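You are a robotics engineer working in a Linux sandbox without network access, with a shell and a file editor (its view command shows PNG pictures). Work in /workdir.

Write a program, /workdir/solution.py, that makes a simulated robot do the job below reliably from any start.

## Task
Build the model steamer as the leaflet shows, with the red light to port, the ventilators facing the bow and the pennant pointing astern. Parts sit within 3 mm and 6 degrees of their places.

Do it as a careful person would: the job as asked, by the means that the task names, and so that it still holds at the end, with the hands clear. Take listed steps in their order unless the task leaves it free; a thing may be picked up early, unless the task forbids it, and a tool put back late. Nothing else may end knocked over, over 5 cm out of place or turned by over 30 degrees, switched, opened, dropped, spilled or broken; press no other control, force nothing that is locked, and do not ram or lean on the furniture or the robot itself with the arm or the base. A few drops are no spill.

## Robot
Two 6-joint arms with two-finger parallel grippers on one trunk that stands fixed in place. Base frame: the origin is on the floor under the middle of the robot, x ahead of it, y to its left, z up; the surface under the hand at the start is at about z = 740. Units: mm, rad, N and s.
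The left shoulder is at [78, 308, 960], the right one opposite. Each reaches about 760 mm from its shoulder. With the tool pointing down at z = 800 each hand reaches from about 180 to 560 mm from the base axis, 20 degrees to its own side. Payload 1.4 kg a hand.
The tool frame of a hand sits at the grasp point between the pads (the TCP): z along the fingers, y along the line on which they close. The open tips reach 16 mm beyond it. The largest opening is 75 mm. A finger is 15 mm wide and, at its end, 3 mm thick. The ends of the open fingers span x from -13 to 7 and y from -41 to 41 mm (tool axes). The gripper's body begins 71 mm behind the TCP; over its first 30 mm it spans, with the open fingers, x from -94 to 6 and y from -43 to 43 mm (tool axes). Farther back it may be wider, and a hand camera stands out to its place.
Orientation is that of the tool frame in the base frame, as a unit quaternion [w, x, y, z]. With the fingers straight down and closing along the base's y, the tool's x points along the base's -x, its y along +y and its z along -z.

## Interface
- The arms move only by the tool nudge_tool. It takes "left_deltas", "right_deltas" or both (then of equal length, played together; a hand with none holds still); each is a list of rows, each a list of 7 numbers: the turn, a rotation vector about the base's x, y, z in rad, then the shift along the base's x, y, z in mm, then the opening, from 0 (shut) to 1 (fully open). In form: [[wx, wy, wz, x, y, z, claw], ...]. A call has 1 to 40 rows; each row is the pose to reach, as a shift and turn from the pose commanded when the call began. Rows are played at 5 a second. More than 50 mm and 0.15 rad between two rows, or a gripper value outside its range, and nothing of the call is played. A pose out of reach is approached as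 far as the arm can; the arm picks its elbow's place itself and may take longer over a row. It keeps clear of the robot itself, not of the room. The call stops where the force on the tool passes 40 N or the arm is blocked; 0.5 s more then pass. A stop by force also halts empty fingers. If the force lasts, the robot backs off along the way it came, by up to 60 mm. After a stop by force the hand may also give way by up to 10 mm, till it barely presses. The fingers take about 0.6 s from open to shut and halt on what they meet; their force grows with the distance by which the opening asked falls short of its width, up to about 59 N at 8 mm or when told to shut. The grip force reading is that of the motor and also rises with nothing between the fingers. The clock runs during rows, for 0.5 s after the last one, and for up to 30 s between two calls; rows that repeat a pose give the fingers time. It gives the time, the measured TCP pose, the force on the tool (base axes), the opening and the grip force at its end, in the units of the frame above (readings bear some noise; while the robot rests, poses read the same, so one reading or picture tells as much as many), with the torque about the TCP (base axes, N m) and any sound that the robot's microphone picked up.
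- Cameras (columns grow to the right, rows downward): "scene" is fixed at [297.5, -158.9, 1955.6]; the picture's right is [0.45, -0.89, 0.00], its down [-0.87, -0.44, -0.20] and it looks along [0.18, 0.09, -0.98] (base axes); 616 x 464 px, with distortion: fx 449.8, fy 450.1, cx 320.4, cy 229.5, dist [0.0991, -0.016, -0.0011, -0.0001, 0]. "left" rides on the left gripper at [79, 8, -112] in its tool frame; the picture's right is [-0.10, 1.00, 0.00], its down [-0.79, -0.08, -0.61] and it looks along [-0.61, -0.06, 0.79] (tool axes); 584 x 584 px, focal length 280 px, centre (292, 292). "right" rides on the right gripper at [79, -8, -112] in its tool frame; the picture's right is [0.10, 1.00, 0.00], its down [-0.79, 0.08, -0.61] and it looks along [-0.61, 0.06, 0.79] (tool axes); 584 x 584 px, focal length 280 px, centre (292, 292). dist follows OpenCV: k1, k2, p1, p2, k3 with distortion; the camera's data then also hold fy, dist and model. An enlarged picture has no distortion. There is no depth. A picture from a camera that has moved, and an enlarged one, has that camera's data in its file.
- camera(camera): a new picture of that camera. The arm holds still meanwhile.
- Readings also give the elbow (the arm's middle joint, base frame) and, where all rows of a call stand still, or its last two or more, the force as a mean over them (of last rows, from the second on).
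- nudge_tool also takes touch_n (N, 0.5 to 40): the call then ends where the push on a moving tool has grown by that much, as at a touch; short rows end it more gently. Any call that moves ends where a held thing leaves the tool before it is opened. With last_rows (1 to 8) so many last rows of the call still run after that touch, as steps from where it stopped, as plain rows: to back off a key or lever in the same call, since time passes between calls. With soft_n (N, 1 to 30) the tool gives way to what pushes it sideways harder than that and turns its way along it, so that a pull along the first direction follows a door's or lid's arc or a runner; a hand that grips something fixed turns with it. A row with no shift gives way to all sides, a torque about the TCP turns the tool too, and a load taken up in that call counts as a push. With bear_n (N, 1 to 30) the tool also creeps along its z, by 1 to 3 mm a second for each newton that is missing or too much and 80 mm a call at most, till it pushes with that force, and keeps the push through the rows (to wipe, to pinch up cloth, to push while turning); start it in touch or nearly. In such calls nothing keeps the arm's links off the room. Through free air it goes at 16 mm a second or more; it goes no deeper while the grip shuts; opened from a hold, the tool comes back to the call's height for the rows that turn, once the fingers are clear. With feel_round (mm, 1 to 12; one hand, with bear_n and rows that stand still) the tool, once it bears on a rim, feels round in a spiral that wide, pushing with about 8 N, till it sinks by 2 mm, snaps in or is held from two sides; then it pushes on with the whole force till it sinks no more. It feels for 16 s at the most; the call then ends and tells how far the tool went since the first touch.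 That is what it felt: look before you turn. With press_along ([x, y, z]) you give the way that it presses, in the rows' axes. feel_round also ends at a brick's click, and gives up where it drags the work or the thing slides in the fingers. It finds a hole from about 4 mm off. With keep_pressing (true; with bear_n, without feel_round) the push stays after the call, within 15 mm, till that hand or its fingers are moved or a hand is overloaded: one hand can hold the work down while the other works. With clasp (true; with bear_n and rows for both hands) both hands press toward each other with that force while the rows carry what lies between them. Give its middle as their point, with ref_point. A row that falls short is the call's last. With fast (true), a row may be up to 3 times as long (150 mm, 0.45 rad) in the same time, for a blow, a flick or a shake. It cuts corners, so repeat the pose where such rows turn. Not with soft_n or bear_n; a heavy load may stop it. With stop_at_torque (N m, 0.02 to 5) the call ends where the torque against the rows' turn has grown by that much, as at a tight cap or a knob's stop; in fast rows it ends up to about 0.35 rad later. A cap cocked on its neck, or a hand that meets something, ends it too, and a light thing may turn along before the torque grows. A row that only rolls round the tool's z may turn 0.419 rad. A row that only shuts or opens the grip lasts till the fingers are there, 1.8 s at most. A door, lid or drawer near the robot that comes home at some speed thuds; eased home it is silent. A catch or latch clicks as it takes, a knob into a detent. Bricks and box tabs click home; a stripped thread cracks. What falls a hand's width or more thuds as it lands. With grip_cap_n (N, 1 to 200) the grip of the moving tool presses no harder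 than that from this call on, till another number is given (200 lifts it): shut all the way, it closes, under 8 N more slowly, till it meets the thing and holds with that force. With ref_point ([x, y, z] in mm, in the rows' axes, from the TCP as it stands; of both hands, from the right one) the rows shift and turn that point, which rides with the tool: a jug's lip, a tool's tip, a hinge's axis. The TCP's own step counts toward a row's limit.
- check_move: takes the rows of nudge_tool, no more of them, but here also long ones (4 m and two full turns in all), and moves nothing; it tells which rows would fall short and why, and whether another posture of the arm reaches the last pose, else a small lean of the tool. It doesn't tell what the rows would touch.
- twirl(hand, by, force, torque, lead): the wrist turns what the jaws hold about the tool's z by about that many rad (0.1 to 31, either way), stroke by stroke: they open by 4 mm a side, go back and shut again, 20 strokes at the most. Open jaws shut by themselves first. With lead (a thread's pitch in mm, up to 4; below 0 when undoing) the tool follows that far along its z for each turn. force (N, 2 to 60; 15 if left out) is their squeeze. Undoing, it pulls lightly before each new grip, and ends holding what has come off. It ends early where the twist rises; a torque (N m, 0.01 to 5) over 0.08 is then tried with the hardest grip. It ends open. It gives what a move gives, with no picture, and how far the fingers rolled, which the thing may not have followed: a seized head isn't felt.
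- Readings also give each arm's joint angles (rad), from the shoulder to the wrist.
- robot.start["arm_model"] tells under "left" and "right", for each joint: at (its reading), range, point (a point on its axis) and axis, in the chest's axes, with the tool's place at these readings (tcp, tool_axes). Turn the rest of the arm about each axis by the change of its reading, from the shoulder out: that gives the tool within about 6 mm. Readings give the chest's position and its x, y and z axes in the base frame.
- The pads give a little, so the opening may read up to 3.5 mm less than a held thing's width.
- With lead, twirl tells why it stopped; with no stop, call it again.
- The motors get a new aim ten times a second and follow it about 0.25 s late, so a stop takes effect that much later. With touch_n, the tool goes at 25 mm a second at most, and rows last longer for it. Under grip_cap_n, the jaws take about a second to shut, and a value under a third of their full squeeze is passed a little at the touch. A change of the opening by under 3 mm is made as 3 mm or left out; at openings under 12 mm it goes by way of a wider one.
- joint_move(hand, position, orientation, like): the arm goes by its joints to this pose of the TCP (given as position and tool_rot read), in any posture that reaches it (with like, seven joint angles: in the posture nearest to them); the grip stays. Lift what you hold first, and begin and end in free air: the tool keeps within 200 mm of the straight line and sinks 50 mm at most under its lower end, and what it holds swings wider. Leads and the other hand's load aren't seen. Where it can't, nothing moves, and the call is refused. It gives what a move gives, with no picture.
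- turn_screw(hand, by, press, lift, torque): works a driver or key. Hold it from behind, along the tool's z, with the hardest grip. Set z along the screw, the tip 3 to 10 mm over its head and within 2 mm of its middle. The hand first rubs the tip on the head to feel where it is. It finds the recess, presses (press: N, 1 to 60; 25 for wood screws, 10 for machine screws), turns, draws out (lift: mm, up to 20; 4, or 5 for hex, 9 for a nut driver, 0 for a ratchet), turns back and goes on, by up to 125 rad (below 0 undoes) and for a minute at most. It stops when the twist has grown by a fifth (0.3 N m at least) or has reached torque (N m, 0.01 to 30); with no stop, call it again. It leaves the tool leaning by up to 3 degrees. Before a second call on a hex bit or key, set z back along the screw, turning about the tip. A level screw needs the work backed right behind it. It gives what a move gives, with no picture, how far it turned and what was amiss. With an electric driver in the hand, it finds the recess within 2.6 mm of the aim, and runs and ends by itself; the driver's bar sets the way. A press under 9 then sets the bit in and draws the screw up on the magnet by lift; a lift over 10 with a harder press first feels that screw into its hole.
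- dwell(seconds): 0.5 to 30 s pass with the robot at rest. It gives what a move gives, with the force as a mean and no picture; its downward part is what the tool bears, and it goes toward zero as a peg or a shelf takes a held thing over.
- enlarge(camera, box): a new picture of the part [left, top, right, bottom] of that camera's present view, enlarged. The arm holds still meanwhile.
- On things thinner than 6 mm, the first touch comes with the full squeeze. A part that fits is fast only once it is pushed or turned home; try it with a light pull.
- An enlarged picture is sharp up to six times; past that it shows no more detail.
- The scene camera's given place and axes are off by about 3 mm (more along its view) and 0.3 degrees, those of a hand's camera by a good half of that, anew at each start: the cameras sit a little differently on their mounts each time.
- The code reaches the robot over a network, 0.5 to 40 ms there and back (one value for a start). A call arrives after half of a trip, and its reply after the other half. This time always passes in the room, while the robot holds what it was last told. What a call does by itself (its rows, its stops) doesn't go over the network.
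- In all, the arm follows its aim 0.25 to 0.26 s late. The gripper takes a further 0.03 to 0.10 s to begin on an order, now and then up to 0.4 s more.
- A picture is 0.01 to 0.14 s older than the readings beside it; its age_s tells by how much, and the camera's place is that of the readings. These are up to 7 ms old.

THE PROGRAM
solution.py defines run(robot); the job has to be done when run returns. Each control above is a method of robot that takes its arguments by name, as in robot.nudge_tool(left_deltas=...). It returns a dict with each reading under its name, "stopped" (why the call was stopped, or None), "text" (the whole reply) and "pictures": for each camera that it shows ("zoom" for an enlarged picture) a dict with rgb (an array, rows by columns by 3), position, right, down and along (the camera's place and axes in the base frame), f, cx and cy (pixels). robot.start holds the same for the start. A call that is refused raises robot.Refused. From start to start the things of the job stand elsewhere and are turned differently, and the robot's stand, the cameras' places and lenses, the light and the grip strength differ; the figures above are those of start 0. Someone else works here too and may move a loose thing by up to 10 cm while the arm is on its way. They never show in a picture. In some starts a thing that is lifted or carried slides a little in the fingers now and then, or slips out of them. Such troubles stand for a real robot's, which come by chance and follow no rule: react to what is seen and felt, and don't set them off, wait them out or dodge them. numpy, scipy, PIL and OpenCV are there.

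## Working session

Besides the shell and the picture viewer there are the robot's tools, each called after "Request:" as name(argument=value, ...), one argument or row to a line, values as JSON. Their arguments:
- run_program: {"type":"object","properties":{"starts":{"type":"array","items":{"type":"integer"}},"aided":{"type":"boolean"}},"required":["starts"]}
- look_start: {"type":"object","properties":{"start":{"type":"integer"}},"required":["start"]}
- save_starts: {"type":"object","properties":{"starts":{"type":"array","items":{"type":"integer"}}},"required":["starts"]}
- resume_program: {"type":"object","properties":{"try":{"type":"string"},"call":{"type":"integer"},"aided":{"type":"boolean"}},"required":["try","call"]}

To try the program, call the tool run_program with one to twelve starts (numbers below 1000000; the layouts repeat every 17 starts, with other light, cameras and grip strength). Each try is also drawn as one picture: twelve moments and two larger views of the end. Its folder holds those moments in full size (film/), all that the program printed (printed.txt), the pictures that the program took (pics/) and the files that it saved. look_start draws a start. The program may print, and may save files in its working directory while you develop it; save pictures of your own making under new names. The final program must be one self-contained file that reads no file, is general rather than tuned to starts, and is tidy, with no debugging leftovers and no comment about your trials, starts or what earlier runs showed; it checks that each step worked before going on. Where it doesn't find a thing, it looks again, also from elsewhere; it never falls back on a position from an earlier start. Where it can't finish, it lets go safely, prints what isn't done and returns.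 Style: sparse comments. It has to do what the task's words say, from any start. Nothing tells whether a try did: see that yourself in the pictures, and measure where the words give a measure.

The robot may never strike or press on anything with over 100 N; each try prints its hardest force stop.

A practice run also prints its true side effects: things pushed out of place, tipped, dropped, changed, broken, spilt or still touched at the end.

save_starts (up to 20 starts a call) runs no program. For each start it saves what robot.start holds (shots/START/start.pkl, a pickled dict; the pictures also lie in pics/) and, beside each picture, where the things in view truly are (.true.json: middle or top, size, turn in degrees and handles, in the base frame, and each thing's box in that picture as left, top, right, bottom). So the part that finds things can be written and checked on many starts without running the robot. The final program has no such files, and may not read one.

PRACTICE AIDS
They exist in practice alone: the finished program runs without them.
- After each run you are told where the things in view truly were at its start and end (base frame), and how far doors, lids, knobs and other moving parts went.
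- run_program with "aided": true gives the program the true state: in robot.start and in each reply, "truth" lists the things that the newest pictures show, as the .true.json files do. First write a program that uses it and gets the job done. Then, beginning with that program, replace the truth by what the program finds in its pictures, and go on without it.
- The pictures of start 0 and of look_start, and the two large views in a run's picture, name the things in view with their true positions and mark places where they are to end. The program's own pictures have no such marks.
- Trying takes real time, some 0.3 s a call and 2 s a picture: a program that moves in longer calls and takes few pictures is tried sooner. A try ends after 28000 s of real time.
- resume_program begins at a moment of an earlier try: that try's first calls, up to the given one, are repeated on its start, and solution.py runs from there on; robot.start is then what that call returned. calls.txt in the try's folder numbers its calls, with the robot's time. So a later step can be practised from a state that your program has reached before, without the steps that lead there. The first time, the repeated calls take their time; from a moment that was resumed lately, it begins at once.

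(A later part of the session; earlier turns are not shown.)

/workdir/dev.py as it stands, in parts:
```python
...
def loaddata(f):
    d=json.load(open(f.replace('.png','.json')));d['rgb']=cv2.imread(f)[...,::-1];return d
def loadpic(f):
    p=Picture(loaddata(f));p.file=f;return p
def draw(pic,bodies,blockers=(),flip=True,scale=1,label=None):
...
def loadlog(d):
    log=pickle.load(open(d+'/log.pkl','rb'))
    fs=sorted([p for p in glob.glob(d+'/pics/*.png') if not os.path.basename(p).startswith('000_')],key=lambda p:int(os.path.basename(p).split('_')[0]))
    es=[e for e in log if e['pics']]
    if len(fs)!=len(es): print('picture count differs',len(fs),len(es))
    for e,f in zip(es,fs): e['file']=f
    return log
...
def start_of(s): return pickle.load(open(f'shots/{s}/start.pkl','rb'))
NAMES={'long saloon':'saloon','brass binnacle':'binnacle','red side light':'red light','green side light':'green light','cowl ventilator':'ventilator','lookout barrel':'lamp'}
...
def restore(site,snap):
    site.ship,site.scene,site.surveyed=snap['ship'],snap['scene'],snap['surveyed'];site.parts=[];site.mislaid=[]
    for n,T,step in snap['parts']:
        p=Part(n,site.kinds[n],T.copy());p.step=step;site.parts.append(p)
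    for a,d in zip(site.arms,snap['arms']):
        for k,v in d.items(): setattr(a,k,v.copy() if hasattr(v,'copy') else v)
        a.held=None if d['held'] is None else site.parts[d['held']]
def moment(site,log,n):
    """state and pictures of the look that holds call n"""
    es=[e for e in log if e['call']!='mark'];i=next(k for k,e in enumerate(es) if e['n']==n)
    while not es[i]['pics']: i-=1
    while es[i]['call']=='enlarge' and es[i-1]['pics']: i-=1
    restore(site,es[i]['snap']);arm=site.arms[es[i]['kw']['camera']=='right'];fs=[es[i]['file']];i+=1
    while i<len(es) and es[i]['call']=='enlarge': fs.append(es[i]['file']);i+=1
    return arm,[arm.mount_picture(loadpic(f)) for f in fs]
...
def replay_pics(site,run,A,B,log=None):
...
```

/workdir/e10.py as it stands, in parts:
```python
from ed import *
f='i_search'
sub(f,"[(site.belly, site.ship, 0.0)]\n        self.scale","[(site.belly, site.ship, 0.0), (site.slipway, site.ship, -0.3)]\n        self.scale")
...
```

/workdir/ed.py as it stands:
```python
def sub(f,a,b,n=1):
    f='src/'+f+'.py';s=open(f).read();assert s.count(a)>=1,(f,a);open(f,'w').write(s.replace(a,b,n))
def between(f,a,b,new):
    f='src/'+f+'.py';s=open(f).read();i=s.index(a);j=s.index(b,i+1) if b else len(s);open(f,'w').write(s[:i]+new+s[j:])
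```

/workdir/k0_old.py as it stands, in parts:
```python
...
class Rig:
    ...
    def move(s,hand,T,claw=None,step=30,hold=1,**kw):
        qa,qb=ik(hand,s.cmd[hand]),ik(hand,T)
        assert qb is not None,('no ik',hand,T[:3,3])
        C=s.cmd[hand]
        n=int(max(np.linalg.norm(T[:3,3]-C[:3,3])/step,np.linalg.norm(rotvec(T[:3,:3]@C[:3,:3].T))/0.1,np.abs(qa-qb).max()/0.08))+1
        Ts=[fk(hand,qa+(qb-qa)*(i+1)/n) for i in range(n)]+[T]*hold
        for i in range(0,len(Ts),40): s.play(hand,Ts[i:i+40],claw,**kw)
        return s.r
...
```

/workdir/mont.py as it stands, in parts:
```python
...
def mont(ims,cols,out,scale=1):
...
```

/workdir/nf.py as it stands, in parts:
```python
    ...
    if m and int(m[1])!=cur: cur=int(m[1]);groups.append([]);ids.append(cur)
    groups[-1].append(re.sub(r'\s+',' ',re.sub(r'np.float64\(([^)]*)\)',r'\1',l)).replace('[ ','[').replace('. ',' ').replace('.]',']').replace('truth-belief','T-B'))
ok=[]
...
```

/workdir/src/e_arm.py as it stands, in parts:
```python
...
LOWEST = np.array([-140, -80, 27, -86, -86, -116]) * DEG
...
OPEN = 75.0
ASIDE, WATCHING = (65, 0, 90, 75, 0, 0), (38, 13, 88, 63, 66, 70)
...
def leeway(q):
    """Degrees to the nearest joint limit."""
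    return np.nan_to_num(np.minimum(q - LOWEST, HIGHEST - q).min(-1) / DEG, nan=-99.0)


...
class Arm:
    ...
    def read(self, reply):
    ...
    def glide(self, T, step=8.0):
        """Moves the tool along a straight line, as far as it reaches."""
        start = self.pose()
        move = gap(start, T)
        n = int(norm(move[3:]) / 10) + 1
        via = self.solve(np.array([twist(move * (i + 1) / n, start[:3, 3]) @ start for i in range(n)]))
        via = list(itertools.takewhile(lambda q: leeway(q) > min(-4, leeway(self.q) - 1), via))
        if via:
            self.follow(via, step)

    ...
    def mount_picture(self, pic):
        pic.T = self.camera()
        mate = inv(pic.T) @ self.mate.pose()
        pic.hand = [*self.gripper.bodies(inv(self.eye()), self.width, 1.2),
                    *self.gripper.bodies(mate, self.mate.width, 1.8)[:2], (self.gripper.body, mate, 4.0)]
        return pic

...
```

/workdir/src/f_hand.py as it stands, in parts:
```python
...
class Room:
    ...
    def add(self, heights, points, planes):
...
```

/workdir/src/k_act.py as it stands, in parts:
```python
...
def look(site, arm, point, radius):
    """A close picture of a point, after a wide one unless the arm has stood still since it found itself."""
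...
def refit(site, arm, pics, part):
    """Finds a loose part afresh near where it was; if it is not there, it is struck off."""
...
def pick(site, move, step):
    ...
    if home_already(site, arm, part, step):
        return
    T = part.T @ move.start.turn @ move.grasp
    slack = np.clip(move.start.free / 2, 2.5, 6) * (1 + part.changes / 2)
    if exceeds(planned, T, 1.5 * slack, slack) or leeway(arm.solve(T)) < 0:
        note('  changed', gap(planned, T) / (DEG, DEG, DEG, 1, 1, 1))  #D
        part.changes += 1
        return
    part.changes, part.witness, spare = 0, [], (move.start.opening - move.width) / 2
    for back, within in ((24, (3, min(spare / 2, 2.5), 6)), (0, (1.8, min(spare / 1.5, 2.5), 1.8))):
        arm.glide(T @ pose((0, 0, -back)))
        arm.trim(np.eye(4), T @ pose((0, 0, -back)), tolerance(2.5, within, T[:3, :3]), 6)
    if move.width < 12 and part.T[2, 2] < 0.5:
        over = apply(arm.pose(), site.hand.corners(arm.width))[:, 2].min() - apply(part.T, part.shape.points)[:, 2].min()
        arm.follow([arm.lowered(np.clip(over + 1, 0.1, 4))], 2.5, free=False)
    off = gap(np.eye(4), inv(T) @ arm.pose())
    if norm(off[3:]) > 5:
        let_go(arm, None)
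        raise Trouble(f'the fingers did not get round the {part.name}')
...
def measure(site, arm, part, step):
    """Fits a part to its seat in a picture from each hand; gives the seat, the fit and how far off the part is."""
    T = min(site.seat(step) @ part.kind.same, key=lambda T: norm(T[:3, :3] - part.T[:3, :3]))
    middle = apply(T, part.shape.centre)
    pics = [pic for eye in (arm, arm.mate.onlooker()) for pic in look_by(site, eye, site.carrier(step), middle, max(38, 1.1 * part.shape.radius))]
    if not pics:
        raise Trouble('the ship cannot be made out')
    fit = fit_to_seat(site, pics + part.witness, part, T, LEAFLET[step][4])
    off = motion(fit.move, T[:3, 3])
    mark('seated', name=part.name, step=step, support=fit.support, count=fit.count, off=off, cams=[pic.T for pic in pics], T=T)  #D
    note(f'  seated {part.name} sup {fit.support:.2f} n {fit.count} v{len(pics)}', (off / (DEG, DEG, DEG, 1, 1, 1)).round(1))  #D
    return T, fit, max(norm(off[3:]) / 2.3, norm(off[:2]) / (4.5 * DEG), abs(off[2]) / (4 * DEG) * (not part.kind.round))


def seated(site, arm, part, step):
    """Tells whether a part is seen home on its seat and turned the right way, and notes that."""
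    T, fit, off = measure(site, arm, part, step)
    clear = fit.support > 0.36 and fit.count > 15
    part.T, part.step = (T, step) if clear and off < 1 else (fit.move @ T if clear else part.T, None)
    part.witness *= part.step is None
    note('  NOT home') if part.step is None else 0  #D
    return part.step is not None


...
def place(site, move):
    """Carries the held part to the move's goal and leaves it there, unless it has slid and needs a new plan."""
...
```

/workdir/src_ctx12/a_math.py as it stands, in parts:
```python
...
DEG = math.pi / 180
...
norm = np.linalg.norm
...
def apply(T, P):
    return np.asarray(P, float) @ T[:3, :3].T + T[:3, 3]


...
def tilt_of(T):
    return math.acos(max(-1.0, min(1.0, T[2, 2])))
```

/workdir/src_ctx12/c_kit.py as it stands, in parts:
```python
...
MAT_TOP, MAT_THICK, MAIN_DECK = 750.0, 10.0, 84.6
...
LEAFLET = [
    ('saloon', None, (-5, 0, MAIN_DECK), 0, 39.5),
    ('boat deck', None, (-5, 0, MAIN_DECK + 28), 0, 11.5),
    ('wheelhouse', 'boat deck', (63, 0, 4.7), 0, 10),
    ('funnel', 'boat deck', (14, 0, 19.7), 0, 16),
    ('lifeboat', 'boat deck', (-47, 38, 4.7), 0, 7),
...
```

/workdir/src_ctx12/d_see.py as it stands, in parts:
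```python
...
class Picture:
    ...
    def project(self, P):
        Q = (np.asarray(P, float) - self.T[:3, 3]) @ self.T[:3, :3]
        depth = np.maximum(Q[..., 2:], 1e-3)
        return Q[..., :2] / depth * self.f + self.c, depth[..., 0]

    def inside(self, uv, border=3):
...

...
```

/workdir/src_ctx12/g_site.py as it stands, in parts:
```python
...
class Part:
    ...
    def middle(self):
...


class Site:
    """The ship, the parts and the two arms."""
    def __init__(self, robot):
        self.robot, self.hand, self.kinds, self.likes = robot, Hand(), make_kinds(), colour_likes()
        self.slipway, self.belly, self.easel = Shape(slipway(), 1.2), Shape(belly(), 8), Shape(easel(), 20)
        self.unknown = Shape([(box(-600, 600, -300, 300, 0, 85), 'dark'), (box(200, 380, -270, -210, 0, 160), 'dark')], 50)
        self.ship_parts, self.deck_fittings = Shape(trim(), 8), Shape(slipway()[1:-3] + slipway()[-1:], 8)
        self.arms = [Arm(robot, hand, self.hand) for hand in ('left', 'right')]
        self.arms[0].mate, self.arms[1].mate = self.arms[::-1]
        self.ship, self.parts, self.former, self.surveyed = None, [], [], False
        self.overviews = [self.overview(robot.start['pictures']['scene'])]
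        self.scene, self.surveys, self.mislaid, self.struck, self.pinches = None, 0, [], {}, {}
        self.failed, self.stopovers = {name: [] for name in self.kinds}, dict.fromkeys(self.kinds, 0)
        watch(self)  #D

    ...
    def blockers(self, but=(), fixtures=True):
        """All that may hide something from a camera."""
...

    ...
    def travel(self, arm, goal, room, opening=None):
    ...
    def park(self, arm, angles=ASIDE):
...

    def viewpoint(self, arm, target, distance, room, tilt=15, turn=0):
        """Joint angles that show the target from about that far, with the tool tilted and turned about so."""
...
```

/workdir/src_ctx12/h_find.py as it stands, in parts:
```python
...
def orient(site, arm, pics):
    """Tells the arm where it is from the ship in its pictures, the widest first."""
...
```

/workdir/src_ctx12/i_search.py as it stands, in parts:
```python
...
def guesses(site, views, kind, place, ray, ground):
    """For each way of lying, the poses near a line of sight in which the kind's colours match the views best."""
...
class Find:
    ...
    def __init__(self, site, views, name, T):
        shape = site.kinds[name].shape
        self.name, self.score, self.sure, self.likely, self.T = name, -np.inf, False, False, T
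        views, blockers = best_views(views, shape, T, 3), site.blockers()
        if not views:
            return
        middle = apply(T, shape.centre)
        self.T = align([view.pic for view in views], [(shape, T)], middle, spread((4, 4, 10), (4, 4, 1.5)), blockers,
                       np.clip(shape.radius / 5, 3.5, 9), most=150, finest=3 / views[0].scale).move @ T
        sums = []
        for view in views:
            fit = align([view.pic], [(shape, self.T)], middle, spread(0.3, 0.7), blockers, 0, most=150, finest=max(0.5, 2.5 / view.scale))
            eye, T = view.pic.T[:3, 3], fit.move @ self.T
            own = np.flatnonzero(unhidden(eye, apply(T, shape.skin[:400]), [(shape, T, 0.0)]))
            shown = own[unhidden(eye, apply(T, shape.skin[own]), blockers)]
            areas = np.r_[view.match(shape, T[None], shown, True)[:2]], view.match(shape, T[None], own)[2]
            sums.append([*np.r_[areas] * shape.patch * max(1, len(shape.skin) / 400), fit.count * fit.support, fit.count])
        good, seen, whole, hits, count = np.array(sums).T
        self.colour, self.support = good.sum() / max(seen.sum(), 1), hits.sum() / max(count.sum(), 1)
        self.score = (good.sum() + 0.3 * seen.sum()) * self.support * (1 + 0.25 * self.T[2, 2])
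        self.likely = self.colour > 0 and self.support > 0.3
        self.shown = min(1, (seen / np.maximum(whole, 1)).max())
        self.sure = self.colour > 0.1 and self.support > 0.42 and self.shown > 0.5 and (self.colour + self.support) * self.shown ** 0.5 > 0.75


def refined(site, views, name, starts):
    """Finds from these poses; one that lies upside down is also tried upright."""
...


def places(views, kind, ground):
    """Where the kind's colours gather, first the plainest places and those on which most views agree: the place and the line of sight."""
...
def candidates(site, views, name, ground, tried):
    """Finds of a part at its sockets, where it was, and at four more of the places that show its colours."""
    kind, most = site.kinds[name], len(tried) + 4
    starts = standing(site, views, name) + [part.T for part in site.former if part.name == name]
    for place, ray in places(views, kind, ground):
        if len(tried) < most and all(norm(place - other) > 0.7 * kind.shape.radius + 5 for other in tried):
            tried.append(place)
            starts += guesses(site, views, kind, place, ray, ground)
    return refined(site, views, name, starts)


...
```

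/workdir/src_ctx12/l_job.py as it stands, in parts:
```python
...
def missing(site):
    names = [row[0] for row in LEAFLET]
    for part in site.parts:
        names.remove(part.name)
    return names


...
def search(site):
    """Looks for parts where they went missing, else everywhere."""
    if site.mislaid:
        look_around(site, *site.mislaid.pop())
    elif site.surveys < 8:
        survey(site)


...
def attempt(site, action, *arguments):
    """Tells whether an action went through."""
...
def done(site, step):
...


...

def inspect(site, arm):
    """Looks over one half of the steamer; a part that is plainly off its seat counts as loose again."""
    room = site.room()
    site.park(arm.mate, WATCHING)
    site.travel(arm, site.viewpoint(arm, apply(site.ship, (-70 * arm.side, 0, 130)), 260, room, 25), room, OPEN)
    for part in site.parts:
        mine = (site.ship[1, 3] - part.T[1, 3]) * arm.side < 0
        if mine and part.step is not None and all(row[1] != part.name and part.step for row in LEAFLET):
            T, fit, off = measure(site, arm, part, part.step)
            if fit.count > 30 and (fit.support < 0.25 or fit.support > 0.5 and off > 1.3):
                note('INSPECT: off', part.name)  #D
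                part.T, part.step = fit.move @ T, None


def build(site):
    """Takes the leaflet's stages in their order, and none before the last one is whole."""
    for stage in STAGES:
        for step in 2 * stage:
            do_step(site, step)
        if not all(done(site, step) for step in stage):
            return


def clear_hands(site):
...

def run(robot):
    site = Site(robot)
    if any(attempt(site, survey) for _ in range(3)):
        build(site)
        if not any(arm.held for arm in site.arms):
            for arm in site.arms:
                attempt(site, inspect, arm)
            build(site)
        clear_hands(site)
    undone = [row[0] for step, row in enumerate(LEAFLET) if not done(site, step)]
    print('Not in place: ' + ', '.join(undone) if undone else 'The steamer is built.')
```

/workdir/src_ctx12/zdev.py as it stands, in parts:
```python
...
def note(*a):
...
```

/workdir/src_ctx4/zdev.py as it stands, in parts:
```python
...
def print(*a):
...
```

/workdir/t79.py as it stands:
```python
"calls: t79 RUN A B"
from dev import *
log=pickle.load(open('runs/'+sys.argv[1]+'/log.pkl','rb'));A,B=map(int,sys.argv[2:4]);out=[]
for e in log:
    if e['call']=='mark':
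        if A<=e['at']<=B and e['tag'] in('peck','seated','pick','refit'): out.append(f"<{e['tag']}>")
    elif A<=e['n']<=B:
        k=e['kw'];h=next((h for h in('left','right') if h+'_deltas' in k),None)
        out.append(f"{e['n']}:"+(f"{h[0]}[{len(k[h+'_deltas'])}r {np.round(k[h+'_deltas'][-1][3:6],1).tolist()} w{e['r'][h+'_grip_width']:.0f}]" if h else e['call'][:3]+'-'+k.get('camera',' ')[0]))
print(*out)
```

```bash
cd /workdir; export OMP_NUM_THREADS=1 OPENBLAS_NUM_THREADS=1; cp -r src src_ctx13; python3 - <<'E'
from ed import *
sub('e_arm',"via = list(itertools.takewhile(lambda q: leeway(q) > min(-4, leeway(self.q) - 1), via))",
 "via = list(itertools.takewhile(lambda q: leeway(q) > min(-4, leeway(self.q) - 1) and q[2] > min(LOWEST[2], self.q[2] - DEG), via))")
sub('i_search',"""        self.likely = self.colour > 0 and self.support > 0.3
        self.shown = min(1, (seen / np.maximum(whole, 1)).max())
        self.sure = self.colour > 0.1 and self.support > 0.42 and self.shown > 0.5 and (self.colour + self.support) * self.shown ** 0.5 > 0.75
""","""        self.shown, least = min(1, (seen / np.maximum(whole, 1)).max()), min(0.1, 0.72 - self.support)
        self.likely = self.colour > least - 0.1 and self.support > 0.3
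        self.sure = self.colour > least and self.support > 0.42 and self.shown > 0.5 and (self.colour + self.support) * self.shown ** 0.5 > 0.75
""")
sub('i_search',"""            starts += guesses(site, views, kind, place, ray, ground)
    return refined(site, views, name, starts)
""","""            starts += guesses(site, views, kind, place, ray, ground)
    return refined(site, views, name, [T for T in starts if name in site.handled or apply(T, kind.rim)[:, 2].min() < MAT_TOP + 40])
""")
sub('i_search',"""    for place, ray in places(views, kind, ground):
        if len(tried) < most and all(""","""    for place, ray in places(views, kind, ground):
        aloft = place[2] > MAT_TOP + 70 and name not in site.handled
        if len(tried) < most and not aloft and all(""")
sub('g_site',"self.scene, self.surveys, self.mislaid, self.struck, self.pinches = None, 0, [], {}, {}","self.scene, self.surveys, self.mislaid, self.struck, self.pinches, self.handled = None, 0, [], {}, {}, set()")
sub('k_act',"""    part.changes, part.witness, spare = 0, [], (move.start.opening - move.width) / 2
""","""    part.changes, part.witness, spare = 0, [], (move.start.opening - move.width) / 2
    site.handled.add(part.name)
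""")
sub('l_job',"""    if site.mislaid:
        look_around""","""    if site.mislaid and len(site.struck[site.mislaid[-1][0]]) % 4:
        look_around""")
between('l_job',"def inspect(site, arm):","def build(site):",'''def inspect(site, arm):
    """Looks over one half of the steamer; a part that is not on its seat counts as loose again."""
    room = site.room()
    site.park(arm.mate, WATCHING)
    site.travel(arm, site.viewpoint(arm, apply(site.ship, (-70 * arm.side, 0, 130)), 260, room, 25), room, OPEN)
    for part in site.parts[:]:
        mine = (site.ship[1, 3] - part.T[1, 3]) * arm.side < 0
        if mine and part.step and all(row[1] != part.name or part.name == 'foremast' for row in LEAFLET):
            T, fit, off = measure(site, arm, part, part.step)
            if fit.count > 30 and (fit.support < 0.4 or off > 1.3):
                note('INSPECT: off', part.name)  #D
                part.T, part.step = fit.move @ T if fit.support > 0.5 else T, None
                pics = look(site, arm, part.middle(), part.shape.radius + 30)
                if attempt(site, refit, arm, pics, part):
                    part.witness = pics[-1:] * arm.oriented


''')
E
sed -n '/^def inspect/,/^def build/p' src/l_job.py; cat ed.py
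```

```text
def inspect(site, arm):
    """Looks over one half of the steamer; a part that is not on its seat counts as loose again."""
    room = site.room()
    site.park(arm.mate, WATCHING)
    site.travel(arm, site.viewpoint(arm, apply(site.ship, (-70 * arm.side, 0, 130)), 260, room, 25), room, OPEN)
    for part in site.parts[:]:
        mine = (site.ship[1, 3] - part.T[1, 3]) * arm.side < 0
        if mine and part.step and all(row[1] != part.name or part.name == 'foremast' for row in LEAFLET):
            T, fit, off = measure(site, arm, part, part.step)
            if fit.count > 30 and (fit.support < 0.4 or off > 1.3):
                note('INSPECT: off', part.name)  #D
                part.T, part.step = fit.move @ T if fit.support > 0.5 else T, None
                pics = look(site, arm, part.middle(), part.shape.radius + 30)
                if attempt(site, refit, arm, pics, part):
                    part.witness = pics[-1:] * arm.oriented


def build(site):
def sub(f,a,b,n=1):
    f='src/'+f+'.py';s=open(f).read();assert s.count(a)>=1,(f,a);open(f,'w').write(s.replace(a,b,n))
def between(f,a,b,new):
    f='src/'+f+'.py';s=open(f).read();i=s.index(a);j=s.index(b,i+1) if b else len(s);open(f,'w').write(s[:i]+new+s[j:])
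```

```bash
cd /workdir; export OMP_NUM_THREADS=1 OPENBLAS_NUM_THREADS=1; python3 - <<'E'
from ed import *
sub('l_job',"if mine and part.step and all(row[1] != part.name or part.name == 'foremast' for row in LEAFLET):","if mine and part.step and all(row[1] != part.name for row in LEAFLET):")
between('l_job',"def run(robot):",None,'''def undone(site):
    return [row[0] for step, row in enumerate(LEAFLET) if not done(site, step)]


def run(robot):
    site = Site(robot)
    if any(attempt(site, survey) for _ in range(3)):
        for _ in range(3):
            build(site)
            for arm in [] if any(arm.held for arm in site.arms) else site.arms:
                attempt(site, inspect, arm)
            if not undone(site):
                break
        clear_hands(site)
    print('Not in place: ' + ', '.join(undone(site)) if undone(site) else 'The steamer is built.')
''')
E
cat > t100.py <<'E'
"refit of a flagged part on the inspection picture: t100 RUN CALL NAME STEP"
from dev import *
run,n,name,step=sys.argv[1],int(sys.argv[2]),sys.argv[3],int(sys.argv[4])
site=Site(NS(start=start_of(0)));log=loadlog('runs/'+run);e=next(e for e in log if e.get('n')==n);restore(site,e['snap'])
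arm=site.arms[e['kw']['camera']=='right'];pic=arm.mount_picture(loadpic(e['file']))
part=next(p for p in site.parts if p.step==step);part.step=None
def mark(tag,**k): print(tag,{a:b for a,b in k.items() if a!='fits'},np.round(k.get('fits',0),2).tolist())
try: refit(site,arm,[pic],part)
except Trouble as t: print(t)
print(part.middle(),tilt_of(part.T)/DEG,[(t['centre'],t['tilt']) for t in e['r']['truth'] if NAMES.get(t['name'],t['name'])==name],site.ship[:3,3])
cv2.imwrite(f'v/r{n}.png',draw(pic,[(part.shape,part.T)],site.blockers([part]),label=str(n)))
E
python3 t100.py 024_start82 849 'red light' 8; python3 t100.py 024_start82 826 lifeboat 4;python3 t100.py 024_start82 829 lifeboat 5; python3 -c "
import cv2,numpy as np
cv2.imwrite('v/m.png',np.hstack([cv2.resize(cv2.imread(f'v/r{n}.png'),(450,450)) for n in (849,826,829)]))"
```

```text
  refit False 0.11 146
the red light is not where it was
[625.71 -90.77 876.8 ] 0.0 [([622.0, -84.0, 874.0], 90)] [584.68 -23.79 750.  ]
[627.94  26.75 878.68] 46.8409840589591 [([539.0, 22.0, 882.0], 18), ([614.0, 21.0, 882.0], 22)] [584.68 -23.79 750.  ]
[545.01  27.56 880.62] 17.36013452720631 [([539.0, 22.0, 882.0], 18), ([614.0, 21.0, 882.0], 22)] [584.68 -23.79 750.  ]
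```

View /workdir/v/m.png

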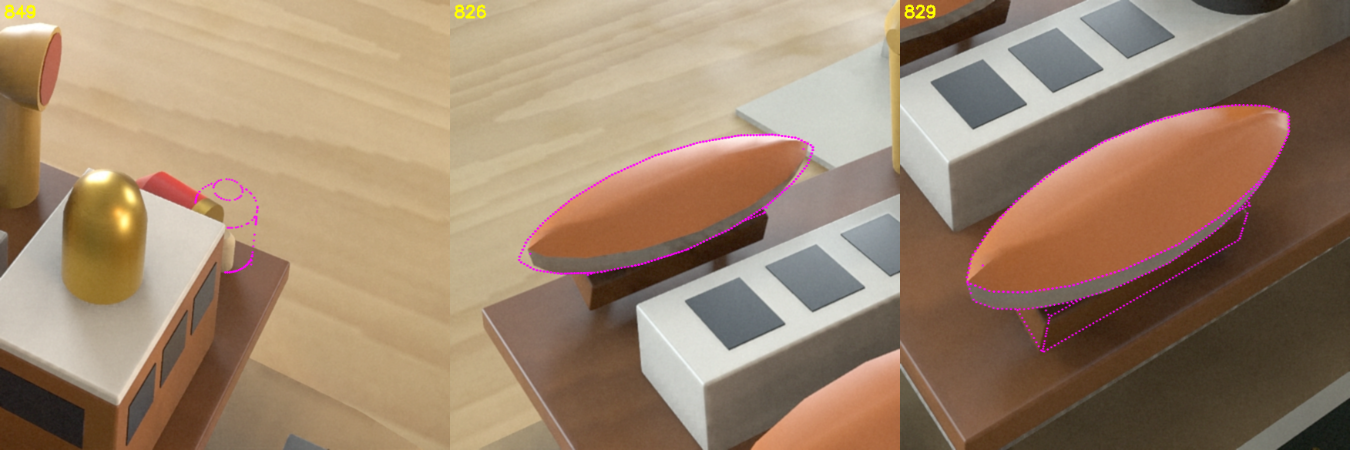

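```bash
cd /workdir; export OMP_NUM_THREADS=1 OPENBLAS_NUM_THREADS=1; python3 - <<'E'
from ed import *
sub('l_job',"""            T, fit, off = measure(site, arm, part, part.step)
""","""            T, fit, off, pics = measure(site, arm, part, part.step)
""")
sub('l_job',"""                part.T, part.step = fit.move @ T if fit.support > 0.5 else T, None
                pics = look(site, arm, part.middle(), part.shape.radius + 30)
                if attempt(site, refit, arm, pics, part):
                    part.witness = pics[-1:] * arm.oriented
""","""                part.T, part.step, part.witness = fit.move @ T if fit.support > 0.5 else T, None, pics
""")
sub('l_job',"    for part in site.parts[:]:\n        mine","    for part in site.parts:\n        mine")
sub('k_act',"gives the seat, the fit and how far off the part is.","gives the seat, the fit, how far off it is, and the pictures.")
sub('k_act',"abs(off[2]) / (4 * DEG) * (not part.kind.round))","abs(off[2]) / (4 * DEG) * (not part.kind.round)), pics")
sub('k_act',"T, fit, off = measure(site, arm, part, step)","T, fit, off, _ = measure(site, arm, part, step)")
E
cat > t100.py <<'E'
"refit of a flagged part with the inspection pictures as witnesses: t100 RUN SEATED_AT REFIT_CALL NAME STEP"
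from dev import *
run,at,n,name,step=sys.argv[1],int(sys.argv[2]),int(sys.argv[3]),sys.argv[4],int(sys.argv[5])
site=Site(NS(start=start_of(0)));log=loadlog('runs/'+run);es={e['n']:e for e in log if e['call']!='mark'}
m=next(e for e in log if e['call']=='mark' and e['tag']=='seated' and e['at']==at)
zs=[es[k] for k in range(at-3,at+1) if es[k]['call']=='enlarge'][-len(m['cams']):];restore(site,zs[0]['snap']);wit=[]
for z,C in zip(zs,m['cams']):
    p=site.arms[z['kw']['camera']=='right'].mount_picture(loadpic(z['file']));p.T=C;wit.append(p)
arm,pics=moment(site,log,n);pics=pics[:2];orient(site,arm,pics)
part=min((p for p in site.parts if p.name==name),key=lambda p:norm((p.T-m['T'])[:3,3]));part.step=None;part.witness=wit;part.T=m['T']
def mark(tag,**k): print(tag,{a:b for a,b in k.items() if a!='fits'},np.round(k.get('fits',0),2).tolist())
try: refit(site,arm,pics,part)
except Trouble as t: print(t)
print(part.middle(),tilt_of(part.T)/DEG,[(t['centre'],t['tilt']) for t in es[n]['r']['truth'] if NAMES.get(t['name'],t['name'])==name],site.ship[:3,3])
mont([draw(p,[(part.shape,part.T)],site.blockers([part])) for p in (*wit,pics[-1])],3,f'v/r{n}.png',0.6)
E
python3 t79.py 024_start82 862 868;python3 t100.py 024_start82 850 998 'red light' 8; python3 t100.py 024_start82 828 864 lifeboat 4; python3 -c "
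import cv2,numpy as np
cv2.imwrite('v/m.png',np.vstack([cv2.imread(f'v/r{n}.png') for n in (998,864)]))"
```

```text
862:l[18r [173.2, -362.8, -121.0] w29] 863:cam-l 864:enl-l <refit> 865:l[4r [-7.6, -4.7, 0.0] w25] 866:cam-l 867:enl-l <refit> 868:l[5r [6.2, -13.9, -7.3] w25]
  refit False 0.19 327
the red light is not where it was
[625.71 -90.77 876.8 ] 0.0 [([623.0, -84.0, 874.0], 90)] [584.68 -23.79 750.  ]
[618.64  28.38 882.45] 22.034776171686598 [([539.0, 22.0, 882.0], 18), ([614.0, 21.0, 882.0], 22)] [584.68 -23.79 750.  ]
```

View /workdir/v/m.png

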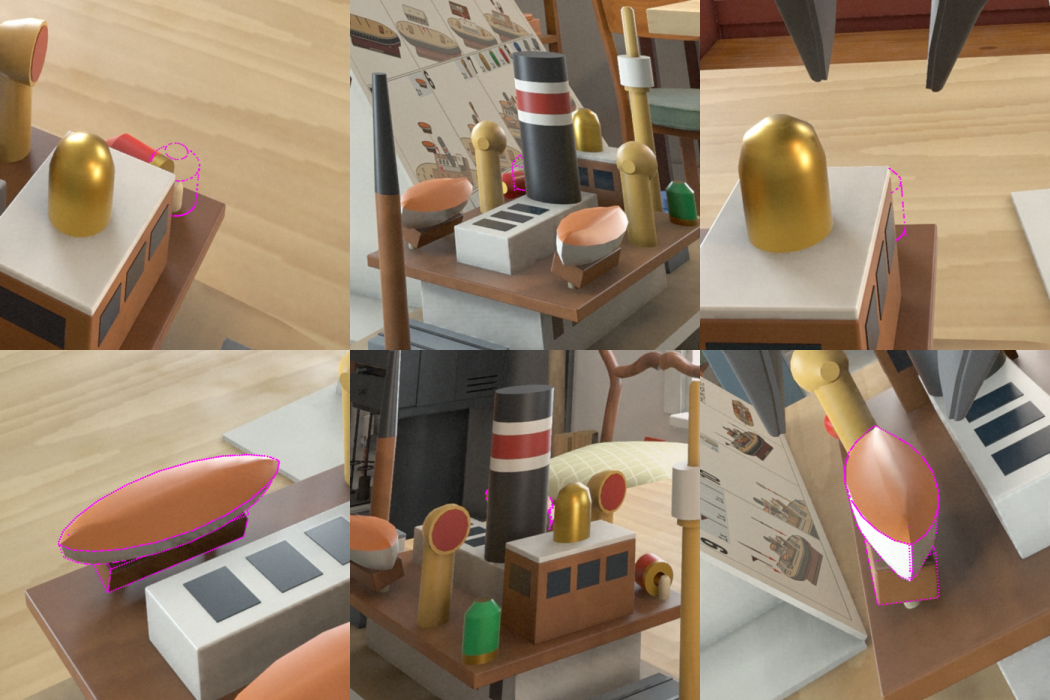

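```bash
cd /workdir; export OMP_NUM_THREADS=1 OPENBLAS_NUM_THREADS=1; cat build.py; wc x?.py; cat x4.py; tail -5 runs/024_start82/calls.txt; cat lint.py | head -30
```

```text
import sys,glob
tail=sys.argv[1] if len(sys.argv)>1 else None
s=''.join(open(f).read() for f in sorted(glob.glob('src/[a-y]_*.py')))
if tail=='final': s=''.join(l for l in s.splitlines(True) if not l.rstrip().endswith('#D'))
else: s+='\n'+open('src/zdev.py').read()+'\n'+(open(tail).read() if tail else '')
compile(s,'solution.py','exec')
open('solution.py','w').write(s)
print(len(s.splitlines()),'lines')
  26   62 1364 x1.py
  23   82  946 x2.py
  25   58 1318 x3.py
  20   40  921 x4.py
  94  242 4549 total
def main(robot):
    hand=Hand();arms=[Arm(robot,h,hand) for h in('left','right')];out=[]
    for arm in arms:
        arm.jump(arm.q)
        arm.follow([unchain(inv(arm.foot)@tool((180,560*arm.side,1040),62*DEG*arm.side,15*DEG))])
    arm=arms[0];rng=np.random.default_rng(int(abs(robot.start['left_position'][0])*10))
    for q3 in (32,45,65):
        q0=np.array([-10,70-q3*.62,q3,80-q3*.25,15,20])*DEG
        arm.follow([q0])
        for k in range(36):
            b=arm.q.copy();a0=arm.aim-b
            w=rng.uniform(-1,1,6)*.5*DEG*(rng.random(6)<.5)
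            a=np.sign(w)*FRICTION*rng.uniform(.7,1.3)+w
            t=robot.t
            try: arm.jump(b+a)
            except robot.Refused as e: note('refused',e);continue
            mid=arm.q-b;dt=robot.t-t
            if k%4==0: arm.read(robot.dwell(seconds=1.5))
            out.append((q3,a0,a,mid,arm.q-b,dt))
    pickle.dump(out,open('out.pkl','wb'))
999 1714.6 s enlarge
1000 1714.7 s enlarge
1001 1719.7 s nudge_tool
1002 1720.7 s nudge_tool
1003 1726.8 s nudge_tool
import ast,builtins,sys,symtable
src=open('solution.py').read();top=symtable.symtable(src,'s','exec')
defined={s.get_name() for s in top.get_symbols() if s.is_assigned() or s.is_imported() or s.is_namespace()}|set(dir(builtins))
used=set()
def walk(t):
    for s in t.get_symbols():
        if s.is_global() and s.is_referenced():
            used.add(s.get_name())
            if s.get_name() not in defined: print('undefined',s.get_name(),'in',t.get_name())
        if t.get_type()=='function' and s.is_local() and s.is_assigned() and not s.is_referenced() and not s.is_parameter() and s.get_name()!='_' and len(sys.argv)>1:
            if not any(s.get_name() in [x.get_name() for x in c.get_symbols()] for c in t.get_children()): print('unused local',s.get_name(),t.get_name())
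    for c in t.get_children(): walk(c)
walk(top)
if len(sys.argv)>1:
    print('unused',[n for n in defined-set(dir(builtins))-used])
    tree=ast.parse(src);attrs={n.attr for n in ast.walk(tree) if isinstance(n,ast.Attribute) and isinstance(n.ctx,ast.Load)}
    print('unused methods',[f.name for c in tree.body if isinstance(c,ast.ClassDef) for f in c.body if isinstance(f,ast.FunctionDef) and f.name not in attrs and f.name!='__init__'])
    print('unused attrs',{n.attr for n in ast.walk(tree) if isinstance(n,ast.Attribute) and isinstance(n.ctx,ast.Store)}-attrs)
    print('long lines',[i+1 for i,l in enumerate(src.splitlines()) if len(l)>130])
```

```bash
cd /workdir; export OMP_NUM_THREADS=1 OPENBLAS_NUM_THREADS=1; ls runs/024_start82/pics | head -8; python3 - <<'E'
from dev import *
log=loadlog('runs/024_start82');snap=[e for e in log if e.get('snap')][-1]['snap']
snap['parts']=[(n,T,8 if n=='red light' else s) for n,T,s in snap['parts']]
print([(n,s) for n,T,s in snap['parts']])
pics={c:loaddata(f'runs/024_start82/pics/000_{c}.png') for c in('scene','left','right')}
pickle.dump((snap,pics),open('/workdir/resume.pkl','wb'))
E
cat > x5.py <<'E'
def main(robot):
    snap, pics = pickle.load(open('/workdir/resume.pkl', 'rb'))
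    robot.start = dict(robot.start, pictures=pics)
    site = Site(robot)
    site.ship, site.scene, site.surveyed, site.surveys = snap['ship'], snap['scene'], True, 1
    for n, T, step in snap['parts']:
        p = Part(n, site.kinds[n], T.copy()); p.step = step; site.parts.append(p); site.handled.add(n)
    for a, d in zip(site.arms, snap['arms']):
        for k in ('error', 'cov', 'mount', 'q'): setattr(a, k, d[k])
        a.read(robot.start); a.aim = a.q.copy(); a.fingers_found = True
    robot.all = [dict(name='foremast', centre=[340, -260, 0])]; robot.n = 100
    for _ in range(3):
        build(site)
        for arm in [] if any(arm.held for arm in site.arms) else site.arms:
            attempt(site, inspect, arm)
        if not undone(site): break
    clear_hands(site); print(undone(site))
CAP = 600
E
python3 build.py x5.py; python3 lint.py
```

```text
000_left.json
000_left.png
000_right.json
000_right.png
000_scene.json
000_scene.png
007_scene.json
007_scene.png
[('saloon', 0), ('boat deck', 1), ('wheelhouse', 2), ('funnel', 3), ('ventilator', 7), ('green light', 9), ('binnacle', 10), ('capstan', 11), ('hatch cover', 12), ('hatch cover', 13), ('stern cabin', 14), ('foremast', 15), ('mainmast', 16), ('flagstaff', 17), ('lamp', 18), ('lifeboat', 4), ('lifeboat', 5), ('ventilator', 6), ('red light', 8)]
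2694 lines
```

Request:
resume_program(
  try="024_start82",
  call=1003,
  aided=true,
)

```text
start 82: the program ran to its end; ended at 2615 s after 501 calls; force stops 0; side effects: none; picture: runs/025_start82/film.png
truly, at the start (base frame, mm): long saloon middle [390.0, 260.0, 764.0], turned 13.0 degrees; boat deck middle [440.0, -310.0, 768.0], turned -90.0 degrees; wheelhouse middle [403.0, 397.0, 759.0], turned 15.0 degrees; stern cabin middle [495.0, 160.0, 761.0], turned -22.0 degrees; funnel middle [630.0, 308.0, 784.0], turned 132.0 degrees; brass binnacle middle [545.0, 231.0, 760.0], turned -141.0 degrees; capstan middle [433.0, 182.0, 759.0], turned -151.0 degrees; red side light middle [460.0, -197.0, 759.0], turned -130.0 degrees; cowl ventilator middle [537.0, -305.0, 772.0], turned 180.0 degrees; lifeboat middle [378.0, 98.0, 761.0], turned 107.0 degrees; hatch cover middle [329.0, -83.0, 758.0], turned 92.0 degrees; green side light middle [617.0, -403.0, 759.0], turned -19.0 degrees; cowl ventilator middle [514.0, -360.0, 772.0], turned -70.0 degrees; lifeboat middle [453.0, -99.0, 761.0], turned 163.0 degrees; hatch cover middle [343.0, -207.0, 758.0], turned 48.0 degrees; foremast middle [340.0, -260.0, 826.0], turned -90.0 degrees
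truly, at the end (base frame, mm): long saloon middle [580.0, -25.0, 849.0], turned 90.0 degrees; boat deck middle [580.0, -25.0, 881.0], turned -90.0 degrees; wheelhouse middle [580.0, -88.0, 887.0], turned -92.0 degrees; stern cabin middle [580.0, 148.0, 846.0], turned -91.0 degrees; funnel middle [580.0, -39.0, 917.0], turned 164.0 degrees; brass binnacle middle [580.0, -88.0, 908.0], turned 99.0 degrees; capstan middle [580.0, -208.0, 844.0], turned 119.0 degrees; red side light middle [623.0, -84.0, 874.0], turned 168.0 degrees; cowl ventilator middle [618.0, -48.0, 890.0], turned -91.0 degrees; lifeboat middle [543.0, 22.0, 879.0], turned 90.0 degrees; hatch cover middle [580.0, -138.0, 843.0], turned -90.0 degrees; green side light middle [539.0, -97.0, 877.0], turned -50.0 degrees; cowl ventilator middle [542.0, -47.0, 890.0], turned -87.0 degrees; lifeboat middle [618.0, 21.0, 879.0], turned 90.0 degrees; hatch cover middle [580.0, 88.0, 843.0], turned 90.0 degrees; foremast middle [580.0, -175.0, 889.0], turned 89.0 degrees
^^^^^^^^^^^^^^^^^^^^^^^^^^^^^^^^
  File "solution.py", line 1995, in look_by
    stale, pic = arm.oriented, look(site, arm, point, radius)[-1]
                               ~~~~^^^^^^^^^^^^^^^^^^^^^^^^^^
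  File "solution.py", line 1978, in look
    pics = [arm.shoot(), arm.zoom(point, radius)]
            ~~~~~~~~~^^
  File "solution.py", line 939, in shoot
    return self.picture(self.robot.camera(camera=self.hand)['pictures'][self.hand])
                        ~~~~~~~~~~~~~~~~~^^^^^^^^^^^^^^^^^^
  File "solution.py", line 2642, in call
    if s.n > CAP: raise KeyboardInterrupt('too many calls')
                  ^^^^^^^^^^^^^^^^^^^^^^^^^^^^^^^^^^^^^^^^^
KeyboardInterrupt: too many calls

calls 601 pics 339 t 2613.7 cpu 348 MB 381
```

```bash
cd /workdir; export OMP_NUM_THREADS=1 OPENBLAS_NUM_THREADS=1; ls runs | tail -3; sed 's/np.float64//g' runs/025_start82/notes.txt | grep -v "^  seated .* sup 0.[6-9]" | cut -c1-170 | head -90
```

```text
024_start81
024_start82
025_start82
  lost? 0.26 10 0.57
  seated lamp sup 0.54 n 251 v2 [ 0.4 -1.2 -2.5 -0.3  0.1 -0.1]
  seated red light sup 0.15 n 219 v2 [-0.2  0.5  0.3  0.8  0.5  5.9]
INSPECT: off red light
STEP 8 n 141 pick red light r w14 t37>37 ln8 e56/56 fr1/3 c31
  refit False 0.24 210
TROUBLE 144 the red light is not where it was
  travel lack 2.2 1
look_around: missing ['red light']
survey: missing ['red light']
survey: missing ['red light']
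survey: missing ['red light']
  kept red light False [571.84 -55.25 954.7 ]
survey: missing []
STEP 8 n 359 pick red light r w14 t90>25 ln8 e116/81 fr8/15 c31 ->[ 135. -195.    0.]t0
  refit False 0.32 264
TROUBLE 363 the red light is not where it was
look_around: missing ['red light']
  kept red light False [551.47 -42.24 916.49]
survey: missing []
STEP 8 n 444 pick red light r w13 t69>6 ln0 e105/108 fr6/20 c30 ->[ 135. -195.    0.]t0
  refit False 0.21 181
TROUBLE 447 the red light is not where it was
look_around: missing ['red light']
survey: missing []
STEP 8 n 509 pick red light r w14 t42>31 ln-8 e84/81 fr2/15 c36 ->[ 135. -195.    0.]t0
  refit False 0.22 203
TROUBLE 512 the red light is not where it was
survey: missing []
STEP 8 n 574 pick red light r w20 t48>4 ln-2 e75/104 fr4/8 c54 ->[   7. -246.    6.]t90
  refit False 0.14 234
TROUBLE 577 the red light is not where it was
look_around: missing ['red light']
Traceback (most recent call last):
  File "solution.py", line 2671, in run
    (globals().get('main') or _run)(robot)
    ~~~~~~~~~~~~~~~~~~~~~~~~~~~~~~~^^^^^^^
  File "solution.py", line 2691, in main
    attempt(site, inspect, arm)
    ~~~~~~~^^^^^^^^^^^^^^^^^^^^
  File "solution.py", line 2496, in attempt
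    action(site, *arguments)
    ~~~~~~^^^^^^^^^^^^^^^^^^
  File "solution.py", line 2572, in inspect
    T, fit, off, pics = measure(site, arm, part, part.step)
                        ~~~~~~~^^^^^^^^^^^^^^^^^^^^^^^^^^^^
  File "solution.py", line 2318, in measure
    pics = [pic for eye in (arm, arm.mate.onlooker()) for pic in look_by(site, eye, site.carrier(step), middle, max(38, 1.1 * part.shape.radius))]
                                                                 ~~~~~~~^^^^^^^^^^^^^^^^^^^^^^^^^^^^^^^^^^^^^^^^^^^^^^^^^^^^^^^^^^^^^^^^^^^^^^^^^
  File "solution.py", line 1995, in look_by
    stale, pic = arm.oriented, look(site, arm, point, radius)[-1]
                               ~~~~^^^^^^^^^^^^^^^^^^^^^^^^^^
  File "solution.py", line 1978, in look
    pics = [arm.shoot(), arm.zoom(point, radius)]
            ~~~~~~~~~^^
  File "solution.py", line 939, in shoot
    return self.picture(self.robot.camera(camera=self.hand)['pictures'][self.hand])
                        ~~~~~~~~~~~~~~~~~^^^^^^^^^^^^^^^^^^
  File "solution.py", line 2642, in call
    if s.n > CAP: raise KeyboardInterrupt('too many calls')
                  ^^^^^^^^^^^^^^^^^^^^^^^^^^^^^^^^^^^^^^^^^
KeyboardInterrupt: too many calls
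```

```bash
cd /workdir; export OMP_NUM_THREADS=1 OPENBLAS_NUM_THREADS=1; python3 t79.py 025_start82 144 175; ls runs/025_start82/pics | wc -l; cat > t101.py <<'E'
"crops round a true place in logged pictures: t101 RUN A B X Y Z"
from dev import *
run,A,B=sys.argv[1],int(sys.argv[2]),int(sys.argv[3]);P=np.array(sys.argv[4:7],float)
site=Site(NS(start=start_of(0)));log=loadlog('runs/'+run)
pics=replay_pics(site,run,A,B,log);ims=[]
for p in pics:
    uv,d=p.project(P)
    if p.inside(uv):
        r=int(p.f*45/d);im=cv2.getRectSubPix(p.rgb[...,::-1].copy(),(2*r,2*r),tuple(map(float,uv)));im=cv2.resize(im,(220,220))[::-1,::-1].copy()
        cv2.putText(im,f'{p.n}',(3,15),0,.5,(0,255,255),2);ims.append(im)
mont(ims,6,'v/m.png',1)
E
python3 t101.py 025_start82 145 235 627.7 -78 874
```

```text
144:enl-r <refit> 145:l[21r [-256.0, 135.3, -10.5] w75] 146:l[2r [4.4, 3.5, -1.9] w75] 147:r[8r [-55.4, -21.0, 97.9] w75] 148:cam-r 149:enl-r 150:enl-r 151:r[12r [-23.0, 34.0, -63.9] w75] 152:cam-r 153:enl-r 154:enl-r 155:r[18r [64.2, -76.6, 11.3] w75] 156:cam-r 157:enl-r 158:enl-r 159:r[21r [-354.9, -393.7, 62.1] w75] 160:r[4r [-40.6, -1.4, -0.2] w75] 161:l[24r [304.8, -568.9, 1.5] w75] 162:cam-l 163:enl-l 164:enl-l 165:l[24r [-304.8, 568.9, -1.5] w75] 166:r[6r [-61.7, -20.2, -0.2] w75] 167:cam-s 168:enl-s 169:enl-s 170:enl-s 171:r[6r [61.1, 19.9, 0.1] w75] 172:l[21r [239.9, -387.7, -82.3] w75] 173:l[7r [-57.0, -130.5, -22.5] w75] 174:cam-l 175:enl-l
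678
```

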